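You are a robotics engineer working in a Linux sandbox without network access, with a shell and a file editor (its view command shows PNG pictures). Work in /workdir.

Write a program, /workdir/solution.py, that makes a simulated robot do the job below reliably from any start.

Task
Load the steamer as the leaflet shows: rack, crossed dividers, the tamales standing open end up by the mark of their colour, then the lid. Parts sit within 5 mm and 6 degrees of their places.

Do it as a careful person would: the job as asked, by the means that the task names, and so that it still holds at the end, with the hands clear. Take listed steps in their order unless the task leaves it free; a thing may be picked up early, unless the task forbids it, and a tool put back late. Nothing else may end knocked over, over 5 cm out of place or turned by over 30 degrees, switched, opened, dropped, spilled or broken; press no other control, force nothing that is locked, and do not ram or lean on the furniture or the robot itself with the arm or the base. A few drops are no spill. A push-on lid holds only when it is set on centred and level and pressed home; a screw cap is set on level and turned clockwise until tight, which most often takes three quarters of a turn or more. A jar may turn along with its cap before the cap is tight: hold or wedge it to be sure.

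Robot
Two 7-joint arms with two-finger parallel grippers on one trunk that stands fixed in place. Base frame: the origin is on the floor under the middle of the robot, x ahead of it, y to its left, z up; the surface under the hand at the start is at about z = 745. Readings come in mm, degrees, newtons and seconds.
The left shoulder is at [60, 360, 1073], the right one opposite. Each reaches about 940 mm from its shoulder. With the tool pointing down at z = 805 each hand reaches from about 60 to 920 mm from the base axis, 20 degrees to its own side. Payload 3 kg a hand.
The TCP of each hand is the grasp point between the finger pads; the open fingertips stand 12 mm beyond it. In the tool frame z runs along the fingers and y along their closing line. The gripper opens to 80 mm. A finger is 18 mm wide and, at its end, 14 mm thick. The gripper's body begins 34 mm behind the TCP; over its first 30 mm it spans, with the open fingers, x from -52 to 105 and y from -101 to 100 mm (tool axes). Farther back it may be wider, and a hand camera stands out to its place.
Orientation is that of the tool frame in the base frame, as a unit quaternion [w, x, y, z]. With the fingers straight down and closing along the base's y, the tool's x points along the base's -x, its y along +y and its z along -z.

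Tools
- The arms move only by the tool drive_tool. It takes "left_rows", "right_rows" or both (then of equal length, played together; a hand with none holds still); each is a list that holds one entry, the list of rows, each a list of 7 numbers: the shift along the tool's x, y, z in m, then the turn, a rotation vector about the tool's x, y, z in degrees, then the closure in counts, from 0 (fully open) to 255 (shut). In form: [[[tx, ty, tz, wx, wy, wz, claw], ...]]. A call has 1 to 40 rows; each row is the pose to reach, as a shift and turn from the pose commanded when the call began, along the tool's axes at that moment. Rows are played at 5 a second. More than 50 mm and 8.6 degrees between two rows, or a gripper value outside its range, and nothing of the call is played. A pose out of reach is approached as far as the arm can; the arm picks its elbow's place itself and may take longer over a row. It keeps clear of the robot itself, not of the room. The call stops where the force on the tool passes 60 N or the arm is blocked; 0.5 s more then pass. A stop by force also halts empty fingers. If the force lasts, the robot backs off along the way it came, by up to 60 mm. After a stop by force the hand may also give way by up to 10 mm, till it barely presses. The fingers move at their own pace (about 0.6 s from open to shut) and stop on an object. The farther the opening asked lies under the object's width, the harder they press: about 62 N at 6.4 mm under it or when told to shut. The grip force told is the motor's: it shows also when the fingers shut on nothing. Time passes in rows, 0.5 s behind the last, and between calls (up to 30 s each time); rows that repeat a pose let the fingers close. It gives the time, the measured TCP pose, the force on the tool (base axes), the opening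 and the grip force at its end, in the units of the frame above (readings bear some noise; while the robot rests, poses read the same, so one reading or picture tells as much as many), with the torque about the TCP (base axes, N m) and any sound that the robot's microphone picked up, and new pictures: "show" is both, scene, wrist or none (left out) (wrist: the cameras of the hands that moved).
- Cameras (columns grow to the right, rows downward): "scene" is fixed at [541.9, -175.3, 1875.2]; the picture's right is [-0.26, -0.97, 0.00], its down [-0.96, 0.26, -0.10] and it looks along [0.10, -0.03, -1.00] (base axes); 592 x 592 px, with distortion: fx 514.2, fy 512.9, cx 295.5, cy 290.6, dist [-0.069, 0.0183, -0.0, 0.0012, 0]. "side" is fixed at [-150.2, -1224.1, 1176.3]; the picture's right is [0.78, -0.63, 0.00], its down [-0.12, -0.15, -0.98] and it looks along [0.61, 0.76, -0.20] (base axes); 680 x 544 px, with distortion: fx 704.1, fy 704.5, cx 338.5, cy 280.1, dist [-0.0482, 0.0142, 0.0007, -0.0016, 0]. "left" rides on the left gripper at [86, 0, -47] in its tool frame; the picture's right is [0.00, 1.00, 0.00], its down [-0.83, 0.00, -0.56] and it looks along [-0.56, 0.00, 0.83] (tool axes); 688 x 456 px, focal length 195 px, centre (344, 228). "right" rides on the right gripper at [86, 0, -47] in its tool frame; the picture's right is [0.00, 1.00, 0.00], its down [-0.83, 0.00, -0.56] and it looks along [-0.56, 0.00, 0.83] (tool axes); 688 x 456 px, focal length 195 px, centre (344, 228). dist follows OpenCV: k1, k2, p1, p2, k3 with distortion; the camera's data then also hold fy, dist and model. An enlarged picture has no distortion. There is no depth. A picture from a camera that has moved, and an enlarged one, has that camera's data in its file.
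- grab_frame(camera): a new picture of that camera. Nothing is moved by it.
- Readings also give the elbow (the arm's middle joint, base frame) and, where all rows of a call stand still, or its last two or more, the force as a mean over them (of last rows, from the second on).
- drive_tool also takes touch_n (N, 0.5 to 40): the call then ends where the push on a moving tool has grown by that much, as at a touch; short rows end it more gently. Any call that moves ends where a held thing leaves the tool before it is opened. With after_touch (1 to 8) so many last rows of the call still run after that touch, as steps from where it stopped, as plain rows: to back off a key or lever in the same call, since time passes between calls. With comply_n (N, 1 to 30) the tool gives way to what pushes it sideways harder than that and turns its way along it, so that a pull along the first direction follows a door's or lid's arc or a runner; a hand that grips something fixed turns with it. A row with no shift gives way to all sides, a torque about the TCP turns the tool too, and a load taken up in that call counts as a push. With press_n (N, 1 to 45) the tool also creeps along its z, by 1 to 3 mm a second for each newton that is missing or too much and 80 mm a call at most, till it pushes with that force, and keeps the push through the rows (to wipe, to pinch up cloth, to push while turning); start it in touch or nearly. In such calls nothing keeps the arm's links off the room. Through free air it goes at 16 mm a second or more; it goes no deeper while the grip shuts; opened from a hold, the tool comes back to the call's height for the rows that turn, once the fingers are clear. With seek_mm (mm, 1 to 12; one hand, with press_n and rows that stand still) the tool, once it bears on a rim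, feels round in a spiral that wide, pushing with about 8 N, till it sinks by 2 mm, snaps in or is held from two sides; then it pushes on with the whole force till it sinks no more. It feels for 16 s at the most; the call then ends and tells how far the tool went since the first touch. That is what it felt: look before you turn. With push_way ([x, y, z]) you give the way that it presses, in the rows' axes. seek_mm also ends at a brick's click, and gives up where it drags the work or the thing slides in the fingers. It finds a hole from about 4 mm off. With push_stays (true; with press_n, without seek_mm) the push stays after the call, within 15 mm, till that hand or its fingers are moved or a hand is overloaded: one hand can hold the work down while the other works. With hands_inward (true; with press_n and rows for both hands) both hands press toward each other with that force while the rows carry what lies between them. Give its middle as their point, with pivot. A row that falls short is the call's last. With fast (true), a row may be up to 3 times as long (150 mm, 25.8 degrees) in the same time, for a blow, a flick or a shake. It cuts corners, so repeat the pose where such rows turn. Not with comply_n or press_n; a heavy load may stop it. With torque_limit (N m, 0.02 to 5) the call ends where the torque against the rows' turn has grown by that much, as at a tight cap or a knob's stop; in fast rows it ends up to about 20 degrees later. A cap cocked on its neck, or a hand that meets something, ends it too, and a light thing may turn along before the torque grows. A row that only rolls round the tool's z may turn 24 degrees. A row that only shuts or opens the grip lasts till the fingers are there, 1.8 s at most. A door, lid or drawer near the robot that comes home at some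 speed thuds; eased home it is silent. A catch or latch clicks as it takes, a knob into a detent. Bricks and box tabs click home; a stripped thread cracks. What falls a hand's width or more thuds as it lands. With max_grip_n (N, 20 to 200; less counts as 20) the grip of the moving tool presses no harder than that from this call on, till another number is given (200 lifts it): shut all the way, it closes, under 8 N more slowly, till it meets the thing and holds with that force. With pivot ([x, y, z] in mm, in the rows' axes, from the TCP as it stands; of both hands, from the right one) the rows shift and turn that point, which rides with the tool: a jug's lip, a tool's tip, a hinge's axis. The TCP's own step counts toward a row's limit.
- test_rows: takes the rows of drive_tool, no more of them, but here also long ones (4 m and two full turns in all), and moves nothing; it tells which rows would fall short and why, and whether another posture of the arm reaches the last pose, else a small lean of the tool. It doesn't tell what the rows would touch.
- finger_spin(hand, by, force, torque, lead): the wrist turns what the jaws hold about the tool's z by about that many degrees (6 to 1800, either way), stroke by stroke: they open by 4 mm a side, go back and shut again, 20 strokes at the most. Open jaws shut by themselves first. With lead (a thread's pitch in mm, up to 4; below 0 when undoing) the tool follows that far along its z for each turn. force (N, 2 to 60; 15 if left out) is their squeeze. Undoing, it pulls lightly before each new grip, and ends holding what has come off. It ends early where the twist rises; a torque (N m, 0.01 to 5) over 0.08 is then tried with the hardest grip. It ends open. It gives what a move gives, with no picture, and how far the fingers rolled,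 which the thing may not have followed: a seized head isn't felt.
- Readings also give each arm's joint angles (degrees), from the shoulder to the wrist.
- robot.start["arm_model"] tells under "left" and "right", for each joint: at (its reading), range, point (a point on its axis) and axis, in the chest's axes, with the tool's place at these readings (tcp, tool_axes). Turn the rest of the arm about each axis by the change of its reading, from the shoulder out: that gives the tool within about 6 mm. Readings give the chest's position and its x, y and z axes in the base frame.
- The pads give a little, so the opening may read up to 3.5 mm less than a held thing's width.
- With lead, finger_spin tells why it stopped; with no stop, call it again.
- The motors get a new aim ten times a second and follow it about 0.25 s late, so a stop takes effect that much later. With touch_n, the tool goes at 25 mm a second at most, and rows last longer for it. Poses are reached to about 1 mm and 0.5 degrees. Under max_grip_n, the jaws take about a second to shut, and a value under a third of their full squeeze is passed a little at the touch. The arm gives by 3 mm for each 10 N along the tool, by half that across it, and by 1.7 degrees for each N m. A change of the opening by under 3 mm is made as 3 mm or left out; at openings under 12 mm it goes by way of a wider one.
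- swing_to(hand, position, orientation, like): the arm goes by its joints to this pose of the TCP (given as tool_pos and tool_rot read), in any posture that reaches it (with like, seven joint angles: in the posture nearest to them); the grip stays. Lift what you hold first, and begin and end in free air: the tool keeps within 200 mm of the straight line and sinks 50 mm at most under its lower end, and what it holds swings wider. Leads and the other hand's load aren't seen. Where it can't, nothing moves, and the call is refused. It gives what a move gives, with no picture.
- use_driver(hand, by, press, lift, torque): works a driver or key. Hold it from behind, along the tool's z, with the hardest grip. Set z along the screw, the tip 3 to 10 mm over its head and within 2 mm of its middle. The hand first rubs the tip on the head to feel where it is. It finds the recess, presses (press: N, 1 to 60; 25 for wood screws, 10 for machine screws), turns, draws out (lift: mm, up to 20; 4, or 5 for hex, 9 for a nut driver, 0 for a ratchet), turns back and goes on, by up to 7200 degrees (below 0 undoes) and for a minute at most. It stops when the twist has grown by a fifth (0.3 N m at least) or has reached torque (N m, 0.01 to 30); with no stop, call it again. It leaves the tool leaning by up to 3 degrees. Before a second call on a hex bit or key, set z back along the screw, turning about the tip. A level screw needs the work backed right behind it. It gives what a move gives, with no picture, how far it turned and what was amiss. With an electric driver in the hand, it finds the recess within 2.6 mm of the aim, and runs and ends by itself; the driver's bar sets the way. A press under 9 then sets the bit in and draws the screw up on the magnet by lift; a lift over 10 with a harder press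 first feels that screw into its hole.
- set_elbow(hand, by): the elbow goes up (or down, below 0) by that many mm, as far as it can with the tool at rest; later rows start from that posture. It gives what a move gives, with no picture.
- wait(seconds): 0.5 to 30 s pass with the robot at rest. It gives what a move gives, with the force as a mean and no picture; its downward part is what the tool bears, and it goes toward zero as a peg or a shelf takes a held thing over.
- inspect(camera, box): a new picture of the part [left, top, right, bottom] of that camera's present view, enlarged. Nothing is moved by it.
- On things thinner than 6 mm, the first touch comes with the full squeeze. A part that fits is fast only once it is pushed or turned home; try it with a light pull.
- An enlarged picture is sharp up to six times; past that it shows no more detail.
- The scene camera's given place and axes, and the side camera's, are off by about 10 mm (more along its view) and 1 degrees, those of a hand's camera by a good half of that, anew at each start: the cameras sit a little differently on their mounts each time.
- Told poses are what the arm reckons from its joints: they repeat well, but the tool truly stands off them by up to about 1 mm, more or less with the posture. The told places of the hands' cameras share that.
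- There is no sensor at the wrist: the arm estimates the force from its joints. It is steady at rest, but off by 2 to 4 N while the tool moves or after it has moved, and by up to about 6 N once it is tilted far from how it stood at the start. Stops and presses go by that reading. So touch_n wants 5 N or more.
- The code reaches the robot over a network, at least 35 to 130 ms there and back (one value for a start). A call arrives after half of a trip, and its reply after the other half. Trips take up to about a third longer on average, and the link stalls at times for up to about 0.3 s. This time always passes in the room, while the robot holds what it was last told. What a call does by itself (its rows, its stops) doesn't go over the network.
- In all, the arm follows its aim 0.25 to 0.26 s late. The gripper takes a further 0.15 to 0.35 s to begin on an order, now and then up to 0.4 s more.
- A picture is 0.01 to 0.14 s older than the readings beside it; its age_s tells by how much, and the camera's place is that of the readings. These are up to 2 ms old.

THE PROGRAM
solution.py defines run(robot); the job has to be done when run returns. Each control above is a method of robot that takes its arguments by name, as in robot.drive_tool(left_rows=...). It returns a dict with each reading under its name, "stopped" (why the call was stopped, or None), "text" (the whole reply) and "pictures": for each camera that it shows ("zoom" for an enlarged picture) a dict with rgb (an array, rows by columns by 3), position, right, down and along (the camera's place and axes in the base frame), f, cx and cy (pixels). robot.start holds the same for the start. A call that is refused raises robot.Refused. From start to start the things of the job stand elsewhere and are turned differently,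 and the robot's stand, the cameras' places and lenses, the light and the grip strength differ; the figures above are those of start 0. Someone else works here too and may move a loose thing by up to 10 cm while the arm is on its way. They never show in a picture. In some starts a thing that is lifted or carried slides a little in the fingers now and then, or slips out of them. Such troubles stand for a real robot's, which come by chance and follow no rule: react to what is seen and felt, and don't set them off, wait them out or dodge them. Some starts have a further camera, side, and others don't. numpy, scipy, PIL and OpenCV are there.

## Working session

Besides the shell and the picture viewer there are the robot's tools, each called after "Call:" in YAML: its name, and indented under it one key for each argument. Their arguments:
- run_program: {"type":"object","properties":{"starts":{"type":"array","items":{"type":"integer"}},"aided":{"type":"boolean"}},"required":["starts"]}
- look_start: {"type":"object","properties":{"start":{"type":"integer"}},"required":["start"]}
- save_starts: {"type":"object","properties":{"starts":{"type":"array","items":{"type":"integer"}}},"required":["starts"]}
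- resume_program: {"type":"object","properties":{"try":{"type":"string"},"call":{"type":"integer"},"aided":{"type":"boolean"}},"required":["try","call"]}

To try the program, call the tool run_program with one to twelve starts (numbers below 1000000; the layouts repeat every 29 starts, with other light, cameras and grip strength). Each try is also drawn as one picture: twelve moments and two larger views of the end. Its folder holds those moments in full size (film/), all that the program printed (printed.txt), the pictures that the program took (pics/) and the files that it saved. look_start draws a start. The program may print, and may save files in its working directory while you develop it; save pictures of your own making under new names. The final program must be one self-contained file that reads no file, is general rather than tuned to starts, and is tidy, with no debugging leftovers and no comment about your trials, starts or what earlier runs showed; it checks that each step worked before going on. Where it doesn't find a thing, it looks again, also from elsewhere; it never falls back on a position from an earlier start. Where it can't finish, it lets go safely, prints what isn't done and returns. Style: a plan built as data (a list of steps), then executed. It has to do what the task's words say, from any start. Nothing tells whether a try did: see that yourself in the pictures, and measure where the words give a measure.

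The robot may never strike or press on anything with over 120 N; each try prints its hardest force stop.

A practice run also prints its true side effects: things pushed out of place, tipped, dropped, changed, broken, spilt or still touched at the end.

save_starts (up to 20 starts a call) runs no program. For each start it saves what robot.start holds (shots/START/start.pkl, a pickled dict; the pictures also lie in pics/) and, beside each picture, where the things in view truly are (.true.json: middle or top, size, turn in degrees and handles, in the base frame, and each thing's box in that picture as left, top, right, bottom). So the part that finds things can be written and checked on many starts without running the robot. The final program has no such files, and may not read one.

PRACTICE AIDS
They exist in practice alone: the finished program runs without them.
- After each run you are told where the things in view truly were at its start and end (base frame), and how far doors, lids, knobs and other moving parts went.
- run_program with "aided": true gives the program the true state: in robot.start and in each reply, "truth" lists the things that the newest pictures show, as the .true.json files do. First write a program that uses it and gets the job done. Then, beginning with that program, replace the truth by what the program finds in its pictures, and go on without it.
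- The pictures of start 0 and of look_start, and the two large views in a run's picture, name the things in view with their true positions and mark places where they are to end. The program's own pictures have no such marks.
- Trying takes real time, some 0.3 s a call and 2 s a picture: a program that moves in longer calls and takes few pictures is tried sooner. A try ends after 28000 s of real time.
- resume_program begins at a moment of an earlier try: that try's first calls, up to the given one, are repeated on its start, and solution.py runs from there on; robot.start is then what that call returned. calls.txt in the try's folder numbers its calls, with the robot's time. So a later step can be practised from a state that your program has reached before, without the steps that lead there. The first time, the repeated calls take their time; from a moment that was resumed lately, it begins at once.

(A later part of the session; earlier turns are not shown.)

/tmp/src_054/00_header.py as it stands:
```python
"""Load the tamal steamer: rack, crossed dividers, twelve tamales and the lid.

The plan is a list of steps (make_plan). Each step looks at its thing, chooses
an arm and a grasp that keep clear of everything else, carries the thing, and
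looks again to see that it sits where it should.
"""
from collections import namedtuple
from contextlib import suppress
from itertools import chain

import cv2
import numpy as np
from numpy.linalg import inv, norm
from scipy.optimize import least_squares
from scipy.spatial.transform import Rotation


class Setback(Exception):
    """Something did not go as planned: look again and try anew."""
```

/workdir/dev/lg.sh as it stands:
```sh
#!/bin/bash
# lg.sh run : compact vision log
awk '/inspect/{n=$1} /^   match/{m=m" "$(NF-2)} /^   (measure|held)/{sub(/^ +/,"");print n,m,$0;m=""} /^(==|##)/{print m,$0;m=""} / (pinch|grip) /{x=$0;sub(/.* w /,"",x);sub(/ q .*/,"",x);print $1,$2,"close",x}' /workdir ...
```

```bash
cd /workdir; sq(){ sed -E 's/ +/ /g;s/\[ /[/g;s/ q \[.*\]//;s/ tamal//;s/close_on take//' | cut -c1-150; }; echo 276; grep -B6 "## stand.*slipped" runs/065_start276/log.txt | grep -v "inspect\|match\|holds" | sq | sed -E 's/ F \[[^]]*\]//'; echo 272; grep -B12 "## stand.*slipped" runs/065_start272/log.txt | grep -v "inspect\|match\|holds" | sq| sed -E 's/ F \[[^]]*\]//';  bash dev/lg.sh 065_start272 | awk '/slipped/{p=1} p' | grep -v "close\|m pot\|m lid" | cut -c1-110 | head -34; echo 275; bash dev/lg.sh 065_start275 | awk '/approach lower/{p=1} p' | head -9 | cut -c1-170
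```

```text
276
197 298.2 r wedge  [655. -355.1 874.1] w 25.2 2.4
198 299.0 r wedge  [654.7 -355. 873.1] w 25.6 4.3
199 299.8 r wedge  [654.8 -355. 872. ] w 25.4 4.6
200 300.7 r wedge  [654.4 -354.8 869.5] w 26.7 9.1
201 302.5 r take [654.4 -354.5 904.4] w 28.8 0.1
## stand each green by its mark: the green tamal has slipped out
--
334 503.1 r wedge  [653.7 -353.3 878.6] w 23.7 1.8
335 504.1 r wedge  [653.4 -353.3 877.3] w 24.4 4.9
336 504.9 r wedge  [653.6 -353.2 876.8] w 23.9 3.2
337 505.6 r wedge  [653.9 -353.5 874.8] w 25.0 7.5
338 507.9 r take [654. -354. 909.5] w 27.3 0.0
## stand each green by its mark: the green tamal has slipped out
--
691 986.9 r wedge  [722.6 -358.2 877.5] w 25.2 2.5
692 987.7 r wedge  [722.8 -358.2 875.7] w 25.6 4.7
693 988.5 r wedge  [722.7 -358.3 874.7] w 25.6 4.0
694 989.4 r wedge  [722.9 -358.2 873.2] w 26.2 6.7
695 991.2 r take [722.9 -358.5 908.2] w 28.3 0.1
## stand each pink by its mark: the pink tamal has slipped out
--
743 1059.7 r wedge  [722.1 -358.1 875.2] w 25.4 1.3
744 1060.5 r wedge  [722.3 -358.3 874.2] w 25.4 2.6
745 1061.3 r wedge  [722. -358. 873.1] w 25.6 2.4
746 1062.1 r wedge  [722.1 -358. 871.4] w 26.5 7.8
747 1064.4 r take [722.3 -357.1 905.5] w 28.8 0.1
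## stand each pink by its mark: the pink tamal has slipped out
--
963 1354.8 r wedge  [651. -424.8 876.9] w 24.8 2.4
964 1355.7 r wedge  [651. -424.9 875.5] w 25.2 5.2
965 1356.4 r wedge  [651.1 -424.9 875.2] w 24.8 3.1
966 1357.2 r wedge  [651.4 -424.6 873.5] w 25.8 8.0
967 1359.0 r take [650.9 -425.6 908.2] w 27.9 0.0
## stand each yellow by its mark: the yellow tamal has slipped out
272
702 1038.7 r wedge  [764.7 -527.1 858.5] w 25.7 3.0
703 1039.5 r wedge  [764.7 -526.9 857.9] w 25.7 2.9
704 1040.3 r wedge  [764.7 -526.8 857.4] w 25.7 3.1
705 1041.2 r wedge  [764.8 -526.6 856.5] w 26.0 3.8
706 1042.0 r wedge  [764.7 -526.8 855.6] w 26.1 4.3
707 1042.8 r wedge  [764.8 -526.8 855.1] w 26.3 4.9
708 1044.7 r take [764.7 -526.9 887. ] w 26.3 4.9
709 1047.0 r rise travel bring [764.1 -526.9 1041.1] w 26.3 4.6
710 1052.6 r cross travel bring [706.9 -350. 1041.2] w 27.9 0.0 heard: thud
## ! 710 right cross travel bring [-0.3 -3.5 -1.4] ['heard: thud']
711 1057.6 r cross travel bring [649.8 -172.5 1041.2] w 27.9 0.0
## stand each yellow by its mark: the yellow tamal has slipped out
 ## stand each yellow by its mark: the yellow tamal has slipped out
740 0.67 0.01 0.67 0.01 0.67 0.01 0.16 0.43 0.43 0.43 m yellow [-0.5 -0.6 1.] 90.8/90
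 == approach yellow right 17
744 0.35 m yellow [0.3 -0.7 0.7] 89.9/90
746 0.33 m yellow [0.3 -1.1 1.6] 89.5/90
748 0.26 m yellow [0.9 -0.8 2.2] 89.1/90
 ## stand each yellow by its mark: the yellow tamal has moved
778 0.42 0.43 m yellow [-0.8 -0.4 1.9] 90.4/90
 == approach yellow right 17
782 0.45 m yellow [-1. -0.3 2.4] 89.7/90
784 0.48 m yellow [-1.3 -0.4 2.8] 89.7/90
786 0.48 m yellow [-1.5 -0.3 2.7] 90.2/90
801 0.41 held [5.7 -0.1 4.9] yellow [-1.5 -0.1 2.5] 91.6/90
807 0.42 held [5.6 -0.1 5.4] yellow [-0.9 0.2 2.] 89.6/88
815 0.44 m yellow [-0.6 -1.4 0.] 90.5/90
 == approach yellow left 42
831 0.50 m yellow [-0.1 0.3 0.9] 88.3/90
833 0.50 m yellow [-0.1 0.5 1.6] 86.1/90
835 0.51 m yellow [-0.2 0.4 1.6] 84.9/90
853 0.36 held [5.6 -0. 7.7] yellow [1.3 2.3 0.1] 0.2/5
856 0.40 held [5.3 0.1 7.8] yellow [1.5 1.9 0.3] 0.7/5
864 0.47 m yellow [0.8 2.5 0.8] 0.7/0
 == approach yellow right 6
880 0.27 m yellow [0. -0.1 0.8] 0.7/0
882 0.30 m yellow [0.3 0.3 0.9] 0.7/0
884 0.29 m yellow [0.4 0.4 0.9] 0.7/0
 ## stand each yellow by its mark: the yellow tamal has moved
916 0.42 0.42 m yellow [0.2 -0.2 1.1] 0.7/0
 == approach yellow right 6
920 0.30 m yellow [-0.3 -0.4 1.2] 0.7/0
922 0.35 m yellow [0.2 -0.6 1.2] 0.7/0
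924 0.35 m yellow [0.2 -0.6 1.2] 0.7/0
 ## stand each yellow by its mark: the yellow tamal has moved
950 0.40 0.40 m yellow [-0. -0.1 1.3] 0.7/0
275
 == approach lower right 25
107 0.59 m lower [-0.3 0.2 1.] 2.1/2 yaw -0.3
109 0.58 m lower [-0.3 -0. 1.] 2.1/2 yaw -0.3
111 0.58 m lower [-0.6 -0.2 1.1] 2.3/2 yaw -0.3
113 190.2 close 2.2 20.9
120 0.41 0.45 held [-20.6 0.2 55.] lower [-0.2 0.8 -7.2] 4.7/15 yaw 0.3 inpot [-1.4 -10.3 218.9] pot [0.3 -1. 0.7] 0.1/0 yaw 0.0
128 0.44 0.44 held [-21.4 -0.1 50.6] lower [-0.4 -1.9 -3.8] 9.4/10 yaw 0.1 inpot [-0.2 -2.9 219.2] pot [0. -1. 0.8] 0.1/0 yaw 0.0
 ## put in the lower: the lower divider has shifted in the fingers
141 0.63 0.63 m pot [-0.5 0.3 0.4] 0.2/0 yaw 0.1
```

```bash
cd /workdir && wc -l src/* && cat build.sh && cat src/00_header.py && cat src/40_arm.py
```

```text
   23 src/00_header.py
   98 src/10_geometry.py
   56 src/15_edges.py
  362 src/20_things.py
  263 src/30_planner.py
  194 src/40_arm.py
  235 src/50_view.py
  288 src/60_eyes.py
  309 src/80_job.py
 1828 total
#!/bin/bash
# build.sh stub | dev | final
cd /workdir
case $1 in
stub) cat src/[0-5]*.py dev/truthworld.py dev/stub.py src/80_job.py dev/log.py > solution.py;;
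dev) cat src/*.py dev/truthworld.py dev/log.py $2 > solution.py;;
final) cat src/*.py > solution.py;;
esac
python3 -c "import ast;ast.parse(open('solution.py').read())"; wc -l solution.py
python3 dev/names.py
"""Load the tamal steamer: rack, crossed dividers, twelve tamales and the lid.

The plan is a list of steps (PLAN). Each step looks at its thing, chooses
an arm and a grasp that keep clear of everything else, carries the thing, and
looks again to see that it sits where it should.
"""
from collections import namedtuple
from contextlib import suppress
from itertools import chain

import cv2
import numpy as np
from numpy.linalg import inv, norm
from scipy.optimize import least_squares
from scipy.spatial.transform import Rotation


class Setback(Exception):
    """Something did not go as planned: look again and try anew."""


def first(entry):
    return entry[0]


# ---------------------------------------------------------------------------
# The arms
# ---------------------------------------------------------------------------

TOUCH, FLANK_GRIP, TAPER_GRIP = 0.8, 3.0, 4.4  # N between the fingers, on a tamal
FINGER_STEP = 3.0  # the least by which the fingers move
TUCKED = -16.0  # the angle of the third joint with the elbow a little inward


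class Arm:
    def __init__(self, robot, side):
        self.robot, self.side = robot, side
        self.held = self.grasp = self.origin = None  # the thing in the hand, how, and where it was
        self.read(robot.start)
        self.aim, self.opening = self.pose, self.width  # as asked; pose and width as measured
        self.parked = False

    def read(self, reply):
        w, x, y, z = reply[self.side + "_tool_rot"]
        self.pose = shift(*reply[self.side + "_tool_pos"])
        self.pose[:3, :3] = Rotation.from_quat([x, y, z, w]).as_matrix()
        self.width = reply[self.side + "_gripper_width"]
        self.squeeze = reply[self.side + "_finger_force"]
        self.elbow = np.array(reply[self.side + "_elbow"])
        self.joints = np.array(reply[self.side + "_joint angles"])
        if self.held:
            self.held.pose = self.pose @ inv(self.grasp.hold)

    def drive(self, poses, **options):
        """Play the poses as rows; tell whether they ran to their end."""
        claw = float(np.clip(255 * (1 - self.opening / 80), 0, 255))
        rows = [[*(place_of(step) / 1000).round(7).tolist(), *turn_of(step).round(4).tolist(), claw]
                for step in inv(self.aim) @ np.array(poses)]
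        reply = self.robot.drive_tool(**{self.side + "_rows": [rows]}, **options)
        self.read(reply)
        self.aim = moved_to(poses[-1], place_of(self.pose)) if reply["stopped"] else poses[-1]
        self.parked = False
        return not reply["stopped"]

    def try_go(self, goal, pace=45.0, **options):
        """Go straight to a pose, easing in and out, by `pace` mm a row at the most."""
        way = between(self.side, self.aim, goal, np.linspace(0, 1, 21))
        angle = 20 * max(norm(turn_of(step)) for step in inv(way[:-1]) @ way[1:])
        length = gap(self.aim, goal)
        count = int(max(1.5 * length / pace, 1.5 * angle / 8.2, np.sqrt(length / 3))) + 1
        if count > 40:
            return self.try_go(way[10], pace, **options) and self.try_go(goal, pace, **options)
        shares = np.arange(1, count + 1) / count
        done = self.drive(between(self.side, self.aim, goal, shares ** 2 * (3 - 2 * shares)), **options)
        # Rows start from the robot's own aim, which is not told: let the readings correct ours.
        miss = inv(self.aim) @ self.pose
        trust = 1.0 if norm(place_of(miss)) > 5 or norm(turn_of(miss)) > 2 else 0.25
        self.aim = self.aim @ shift(*trust * place_of(miss)) @ turn(*trust * turn_of(miss))
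        return done

    def go(self, *goals, **options):
        for goal in goals:
            done = self.try_go(goal, **options)
            if done and gap(self.pose, goal) > 5:
                done = self.try_go(goal, **options)
            if self.held and not self.holds():
                raise Setback("the %s has slipped out" % self.held.name)
            if not done:
                raise Setback("the %s hand met something" % self.side)
            if gap(self.pose, goal) > 8:
                raise Setback("the %s hand fell short" % self.side)

    def settle(self, goal, within=0.5, **options):
        """Go to a pose until the tool, and what it holds, stand right over their places."""
        points = apply(inv(self.pose), self.held.hull()) if self.held else np.zeros((1, 3))
        for attempt in range(6):
            self.go(raised(goal, 0.6 * (attempt % 2)), **options)
            if norm((apply(self.pose, points) - apply(goal, points))[:, :2], axis=1).max() < within:
                return
            within += 0.05

    def open_to(self, width):
        self.opening = width
        self.drive([self.aim])

    def grip(self, width):
        """Shut on a rigid thing; tell whether it is there."""
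        self.open_to(0)
        return abs(self.width - width) < min(4, 0.6 * width)

    def pinch(self, width, force):
        """Close on a soft thing with little more than this force; tell whether it is there.

        Fingers that are held up short of the opening asked go on to crush it. So they close
        by their smallest step, which passes that opening, from ever nearer to the thing.
        """
        start = width + 3.0
        for _ in range(14):
            self.open_to(start)
            before = self.width
            for step in (1.9, 2.1, 2.3):
                if self.width > before - 0.7:
                    self.open_to(before - step)
            held_up = self.width - (before - FINGER_STEP)
            if self.squeeze > (0.6 if held_up > 0.6 else force):
                self.hold_still()
                return True
            start -= np.clip(0.8 - held_up, 0.25, 0.55 if self.squeeze > 0.4 else 0.8)
            self.open_to(start + 4.5)
        return False

    def hold_still(self):
        """Ask for an opening so little wider that the fingers neither move nor press on."""
        self.opening = self.width + 1.0

    def wedge(self, force):
        """Slide the fingers down a tapering thing until they press with this force."""
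        felt = self.squeeze
        for _ in range(13):
            if felt < force:
                self.drive([raised(self.aim, -1.1)])
                self.hold_still()
                felt += 0.65 * (self.squeeze - felt)
        return felt > 0.6 * force

    def close_on(self, thing, width):
        """Take a thing between the fingers in the way that suits it; tell whether it is there."""
        if not isinstance(thing, Tamal):
            return self.grip(width)
        if thing.fallen:
            return self.pinch(width, FLANK_GRIP)
        self.go(raised(self.aim, 4))
        return self.pinch(width - 1, TOUCH) and self.wedge(TAPER_GRIP)

    def holds(self):
        if self.squeeze < 0.6:  # a light grip may read so low by chance
            self.read(self.robot.wait(seconds=0.5))
        return self.width > 0.8 and self.squeeze > 0.45

    def release(self):
        width = max(self.width, self.grasp.width if self.held else 0)
        self.held = None
        self.open_to(min(width + RELEASE_PLAY, 80))

    def lift_elbow(self):
        """Bring the elbow back up where it has swung aside."""
        shoulder = SHOULDERS[self.side]
        wrist = posture(self.side, self.pose[None]).balls[0, 0, :3]
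        line = unit(wrist - shoulder)
        out = self.elbow - shoulder - line * dot(self.elbow - shoulder, line)
        top = unit(UP - line * line[2]) * norm(out)
        if norm(top - out) > 90:
            self.read(self.robot.set_elbow(hand=self.side, by=float(top[2] - out[2])))

    def tuck_elbow(self):
        """Swing the elbow inward, by small steps so that the tool stays where it is."""
        x, y, z, w = Rotation.from_matrix(self.aim[:3, :3]).as_quat().tolist()
        for _ in range(4):
            by = min(1.25 * (self.joints[2] - TUCKED), 20)
            if by > 8 and self.joints[1] > 10:
                with suppress(self.robot.Refused):
                    self.read(self.robot.swing_to(
                        hand=self.side, position=place_of(self.aim).tolist(), orientation=[w, x, y, z],
                        like=(self.joints + (by, 0, -by, 0, 0, 0, 0)).tolist()))

    def cross(self, bench, goal):
        """Go straight to a pose, stopping to tuck the elbow in where the arm nears furniture."""
        way = between(self.side, self.aim, goal, np.linspace(0.2, 1, 5))
        near = np.r_[elbow_room(bench, self.side, way) < 110, False]
        for pose, now, next_ in zip([*way[:-1], goal], near, near[1:]):
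            if now or next_ or pose is goal:
                self.go(pose)
                self.lift_elbow()
            if now or next_:
                self.tuck_elbow()

    def travel_level(self, bench, pose):
        """The height of the tool at which it and its load pass over everything on the bench."""
        balls = hand_balls(self.width)
        lowest = np.min(apply(pose, balls[:, :3])[:, 2] - balls[:, 3])
        if self.held:
            lowest = min(lowest, apply(pose @ inv(self.pose), self.held.hull())[:, 2].min())
        return bench.level(Pot.height + 22) + pose[2, 3] - lowest

    def rise(self, bench):
        level = self.travel_level(bench, self.aim)
        if level > self.aim[2, 3] + 3:
            self.go(*way_up(self.side, self.aim, level), pace=30)

    def travel(self, bench, goal):
        """Go up, across and straight down to a pose."""
        self.rise(bench)
        *down, over = way_up(self.side, goal, self.travel_level(bench, goal))
        for corner in way_across(bench, self.side, self.aim, over, self.width, [self.held]):
            self.cross(bench, corner)
        if gap(over, goal) > 0.5:
            self.go(*down, goal, pace=25)
```

```bash
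cd /workdir && cat src/80_job.py
```

```text
# ---------------------------------------------------------------------------
# The job
# ---------------------------------------------------------------------------

ATTEMPTS = 6  # at each step
RACK_PLAY = 2.2  # how far off the middle the rack's post may be for the dividers to pass it
LOOKOUTS = np.array([(-210, -90, 260), (-100, -235, 250), (-270, -270, 250)])  # over the bench, right hand


class Job:
    def __init__(self, robot):
        self.robot = robot
        self.arms = {side: Arm(robot, side) for side in ("right", "left")}
        self.eyes = Eyes(robot, self.arms)
        self.bench = self.spot = None  # spot: the pot's pose for loading
        self.attempt = 0

    # -- Getting out of the way, and looking round

    def park(self, arm):
        """Hold the hand in front of its shoulder, its camera facing the middle of the bench."""
        if not arm.parked:
            place = SHOULDERS[arm.side] * [1, 1.05, 1] + [290, 0, 15]
            yaw = heading(place_of(self.bench.at(-135, 0)) - place)
            arm.travel(self.bench, tool_pose(place, 0.8 * yaw, -25))
            if not arm.held:
                arm.open_to(80)
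            arm.parked = True

    def park_all(self, but=None):
        for arm in self.arms.values():
            if arm is not but:
                self.park(arm)

    def tour(self, arm):
        """Pictures of the bench from this arm's side, taken from other places at each attempt."""
        bench, views = self.bench, []
        self.park_all(but=arm)
        for x, y, z in LOOKOUTS + ring(30 * min(self.attempt, 1), 0, 110 * self.attempt):
            poses = np.array([tool_pose(place_of(bench.at(x - back, MIRROR[arm.side] * y, z)), 0)
                              for back in range(0, 200, 15)])
            arm.travel(bench, poses[np.argmax(np.minimum(room_at(bench, arm.side, poses, 80), 2))])
            views += self.eyes.look(arm, bench, margin=150)
        return views

    def survey(self):
        eyes, views = self.eyes, []
        for arm in self.arms.values():
            back = max(arm.aim[0, 3] - 330, 0)
            arm.go(shift(-back, 0.12 * back * MIRROR[arm.side], max(1080 - arm.aim[2, 3], 0)) @ arm.aim)
        eyes.find_table()
        self.bench = eyes.bench
        for arm in self.arms.values():
            views += self.tour(arm)
            eyes.find_pads(arm)
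            if len(views) == len(LOOKOUTS):
                eyes.place_table(views)
        self.park_all()
        eyes.find_all(views + eyes.look_down())

    def withdraw(self):
        """Park the hands, letting go of all but a thing that is still carried."""
        for arm in self.arms.values():
            if arm.held and not arm.holds():
                self.bench.let_fall(arm.held)
                arm.release()
            elif not arm.held and not arm.parked:
                arm.release()
        self.park_all()

    def look_again(self):
        self.withdraw()
        views = [view for arm in self.arms.values() if not arm.held for view in self.tour(arm)]
        self.park_all()
        self.eyes.find_again(views + self.eyes.look_down())

    # -- Handling one thing

    def approach(self, arm, thing, pick, width):
        """Bring the open fingers round a thing, by what the hand's camera shows; give the hold."""
        hold, views = inv(thing.pose) @ pick, []
        self.park_all(but=arm)
        arm.rise(self.bench)
        arm.open_to(width + APPROACH_PLAY)
        arm.travel(self.bench, raised(pick, 60))
        for height in (22, 0):
            views += self.eyes.look(arm, thing)
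            self.eyes.confirm(thing, views)
            arm.go(raised(thing.pose @ hold, height), pace=12, touch_n=8)
        self.eyes.confirm(thing, views + self.eyes.look(arm, thing))
        arm.settle(thing.pose @ hold, touch_n=8)
        return hold

    def slide_pot(self):
        """Draw the pot by its rim to where both hands reach into it."""
        bench, pot = self.bench, self.bench.pot
        self.spot = loading_spot(bench)
        side, pick = best_slide(bench, self.spot)
        if not side or gap(pot.pose, self.spot) < SLIDE_PLAY:
            self.spot = pot.pose
            return
        arm = self.arms[side]
        self.approach(arm, pot, pick, 6)
        if not arm.grip(4):
            raise Setback("the fingers missed the pot's rim")
        way = shift(*(place_of(self.spot) - place_of(pot.pose))[:2])
        arm.go(way @ arm.aim, pace=8, touch_n=28)
        pot.pose = way @ pot.pose
        arm.release()
        self.look_in(arm, pot)
        if gap(pot.pose, self.spot) > 10:
            raise Setback("the pot did not follow")

    def look_in(self, arm, thing):
        """Rise from a thing that has been let go, and see where it has come to rest."""
        views = []
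        for _ in range(2):
            arm.go(*way_up(arm.side, arm.aim, arm.aim[2, 3] + 35), pace=15)
            views += self.eyes.look(arm, thing)
        self.eyes.measure(thing, views + self.eyes.look_across(thing), thing.sway, thing.pose)

    def take(self, thing, move):
        arm = self.arms[move.side]
        hold = self.approach(arm, thing, move.pick, move.grasp.width)
        if not arm.close_on(thing, move.grasp.width):
            raise Setback("the fingers missed the %s" % thing.name)
        way_out = thing.way_out()
        arm.held, arm.origin, thing.in_pot = thing, thing.pose, None
        x, _, z = place_of(inv(thing.pose @ hold) @ arm.pose)  # along y the fingers centre it
        arm.grasp = move.grasp._replace(hold=hold @ shift(x, 0, z))
        arm.go(shift(*way_out) @ arm.aim, pace=10)
        return arm

    def bring(self, arm, pose):
        """Carry a held thing over a pose, see how it sits in the fingers, and lower it."""
        bench, thing = self.bench, arm.held
        around = [bench.pot] if bench.pot.is_under(pose) else []
        base = (around or [bench])[0]
        depth = max(bench.level(Pot.height + 8 if around else 40) - thing.lowest(pose), 12)
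        pose = inv(base.pose) @ pose
        arm.travel(bench, raised(base.pose @ pose @ arm.grasp.hold, depth + 14))
        for _ in range(2):
            self.eyes.measure_held(arm, *around)
            tool = base.pose @ pose @ arm.grasp.hold
            if room_at(bench, arm.side, tool[None], arm.grasp.width + RELEASE_PLAY, [thing])[0] < 0.25:
                raise Setback("the %s has shifted in the fingers" % thing.name)
            arm.settle(raised(tool, depth))
        self.lower(arm, base.pose @ pose)

    def set_down(self, arm, choices=()):
        """Bring a held thing to the first list of targets that it can reach, or at worst back."""
        thing = arm.held
        pose = next_release(self.bench, arm, chain(choices, [[(arm.origin, 0.0, (1.0, 3.0, 6.0))]]))
        if pose is None:
            raise Setback("the %s cannot be set down" % thing.name)
        self.bring(arm, pose)
        arm.release()
        self.bench.let_fall(thing)
        if isinstance(thing, Tamal) and thing.in_pot is not None:
            self.check_pot(thing.name)
        else:
            self.look_in(arm, thing)

    def check_pot(self, *names):
        """See from above how the things of these names stand in the pot."""
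        self.park_all()
        view = self.eyes.look_into_pot()
        for thing in self.bench.things:
            if thing.name in names and thing.in_pot is not None:
                self.eyes.measure(thing, [view])

    def lower(self, arm, pose):
        """Lower a held thing straight to a pose, feeling for the way in where it sticks."""
        thing = arm.held
        slack = 3 + self.attempt / 2 if self.bench.pot.is_under(pose) else 8
        tools = np.array([pose @ shift(x, y) @ turn(z=yaw) @ arm.grasp.hold for x, y, yaw in thing.feelers])
        for index, tool in enumerate(tools):
            if index:
                arm.settle(raised(tool, arm.aim[2, 3] - tool[2, 3]), within=0.3)
            arm.try_go(tool, thing.pace, touch_n=6)
            if arm.pose[2, 3] < tool[2, 3] + slack:
                return
            arm.go(raised(arm.aim, 8))
        raise Setback("the %s does not go down" % thing.name)

    def carrier(self):
        return next((arm for arm in self.arms.values() if arm.held), None)

    def vacancies(self, name, seats):
        """The places of those seats in which no thing of that name was last seen."""
        places = [self.bench.pot.place(seat) for seat in seats]
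        for thing in self.bench.named(name):
            leniently = thing.seated or self.attempt > 1
            rest = [place for place in places if thing.in_pot is None or not thing.is_at(place, leniently)]
            thing.seated, places = len(rest) < len(places), rest
        return places

    # -- The steps

    def load(self, name, *seats):
        """Fill seats in the pot with things of that name, taking them anew where needed."""
        bench = self.bench
        for _ in range(3 + 2 * len(seats)):
            if not self.vacancies(name, seats):
                return
            in_the_way = self.attempt and name in bench.slots
            if not self.carrier() and (in_the_way or gap(bench.pot.pose, self.spot) > 15):
                self.slide_pot()
            place = self.vacancies(name, seats)[0]
            loose = [thing for thing in bench.named(name) if not thing.seated]
            askew = [thing for thing in loose if thing.in_pot is not None]
            arm = self.carrier() or self.take(*next_move(bench, askew or loose, place))
            self.set_down(arm, stages(bench, arm.held, place))
        raise Setback("the %s does not stay in its place" % name)

    def load_over_rack(self, name, seat):
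        """Put in the first divider, once the rack's post is where the dividers leave room for it."""
        rack, = self.bench.named("rack")
        for _ in range(5):
            self.check_pot("rack")
            if norm(rack.in_pot[:2, 3]) < RACK_PLAY or not self.vacancies(name, [seat]):
                return self.load(name, seat)
            self.prod(rack, *self.bench.named(name), seat)
        raise Setback("the rack does not come to the middle")

    def prod(self, rack, divider, seat):
        """Push the rack toward the pot's middle with a divider, since no finger gets at it."""
        bench, arm = self.bench, self.carrier()
        if not arm:
            onward = [(bench.pot.place(seat), 0.0, divider.falls)]
            move, = best_moves(bench, divider, [divider.pose], prodding_targets(bench), onward)
            if move.cost == np.inf:
                raise Setback("no grasp brings the divider to the rack")
            arm = self.take(divider, move)
        self.park(arm)
        pose = next_release(bench, arm, [prodding_targets(bench)])
        if pose is None:
            self.set_down(arm)
            return self.slide_pot()
        self.bring(arm, pose)
        way = (place_of(bench.pot.pose) - place_of(rack.pose)) * [1, 1, 0]
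        start, face = arm.aim, divider.pose[:3, 1]
        arm.settle(shift(*way + PROD_PLAY * face * np.sign(dot(face, way))) @ start, pace=2, touch_n=10)
        arm.go(start, pace=4)

    def review(self, *loads):
        """Look over things that were put in before, and set right those that have moved."""
        self.check_pot(*(name for name, *_ in loads))
        for load in loads:
            self.load(*load)

    # -- Working through the plan

    def do(self, step):
        """Try a step a few times, looking anew in between; tell whether it worked."""
        for self.attempt in range(ATTEMPTS):
            try:
                if self.attempt and step.action is not Job.survey:
                    self.look_again()
                step.action(self, *step.details)
                return True
            except (Setback, self.robot.Refused) as setback:
                print("%s: %s" % (step.words, setback))
        return False

    def leave_off(self):
        """Put a carried thing back where it was, and clear the hands."""
        self.withdraw()
        arm = self.carrier()
        if arm:
            with suppress(Setback):
                self.set_down(arm)
            if arm.held:
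                arm.travel(self.bench, raised(arm.origin @ arm.grasp.hold, 45))
                arm.try_go(arm.origin @ arm.grasp.hold, pace=3, touch_n=6)
                arm.release()
            self.park(arm)


Step = namedtuple("Step", "words action details", defaults=[()])

QUARTERS = [(colour + " tamal", *(Seat(x, y, Pot.shelf, mark - 45) for x, y in Pot.quarter))
            for colour, mark in Pot.marks.items()]

PLAN = [
    Step("find the things", Job.survey),
    Step("slide the pot within reach", Job.slide_pot),
    Step("put in the rack", Job.load, ("rack", Pot.seats["rack"])),
    Step("put in the lower divider", Job.load_over_rack, ("lower divider", Pot.seats["lower divider"])),
    Step("cross it with the upper divider", Job.load, ("upper divider", Pot.seats["upper divider"])),
    *(Step("stand each %s by its mark" % quarter[0], Job.load, quarter) for quarter in QUARTERS),
    Step("see that all tamales stand", Job.review, QUARTERS),
    Step("put on the lid", Job.load, ("lid", Pot.seats["lid"])),
    Step("clear the hands", Job.withdraw),
]


def run(robot):
    job = Job(robot)
    for index, step in enumerate(PLAN):
        if not job.do(step):
            print("Not done: " + "; ".join(rest.words for rest in PLAN[index:]))
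            if job.bench:
                with suppress(Setback, robot.Refused):
                    job.leave_off()
            return
    print("The steamer is loaded.")
```

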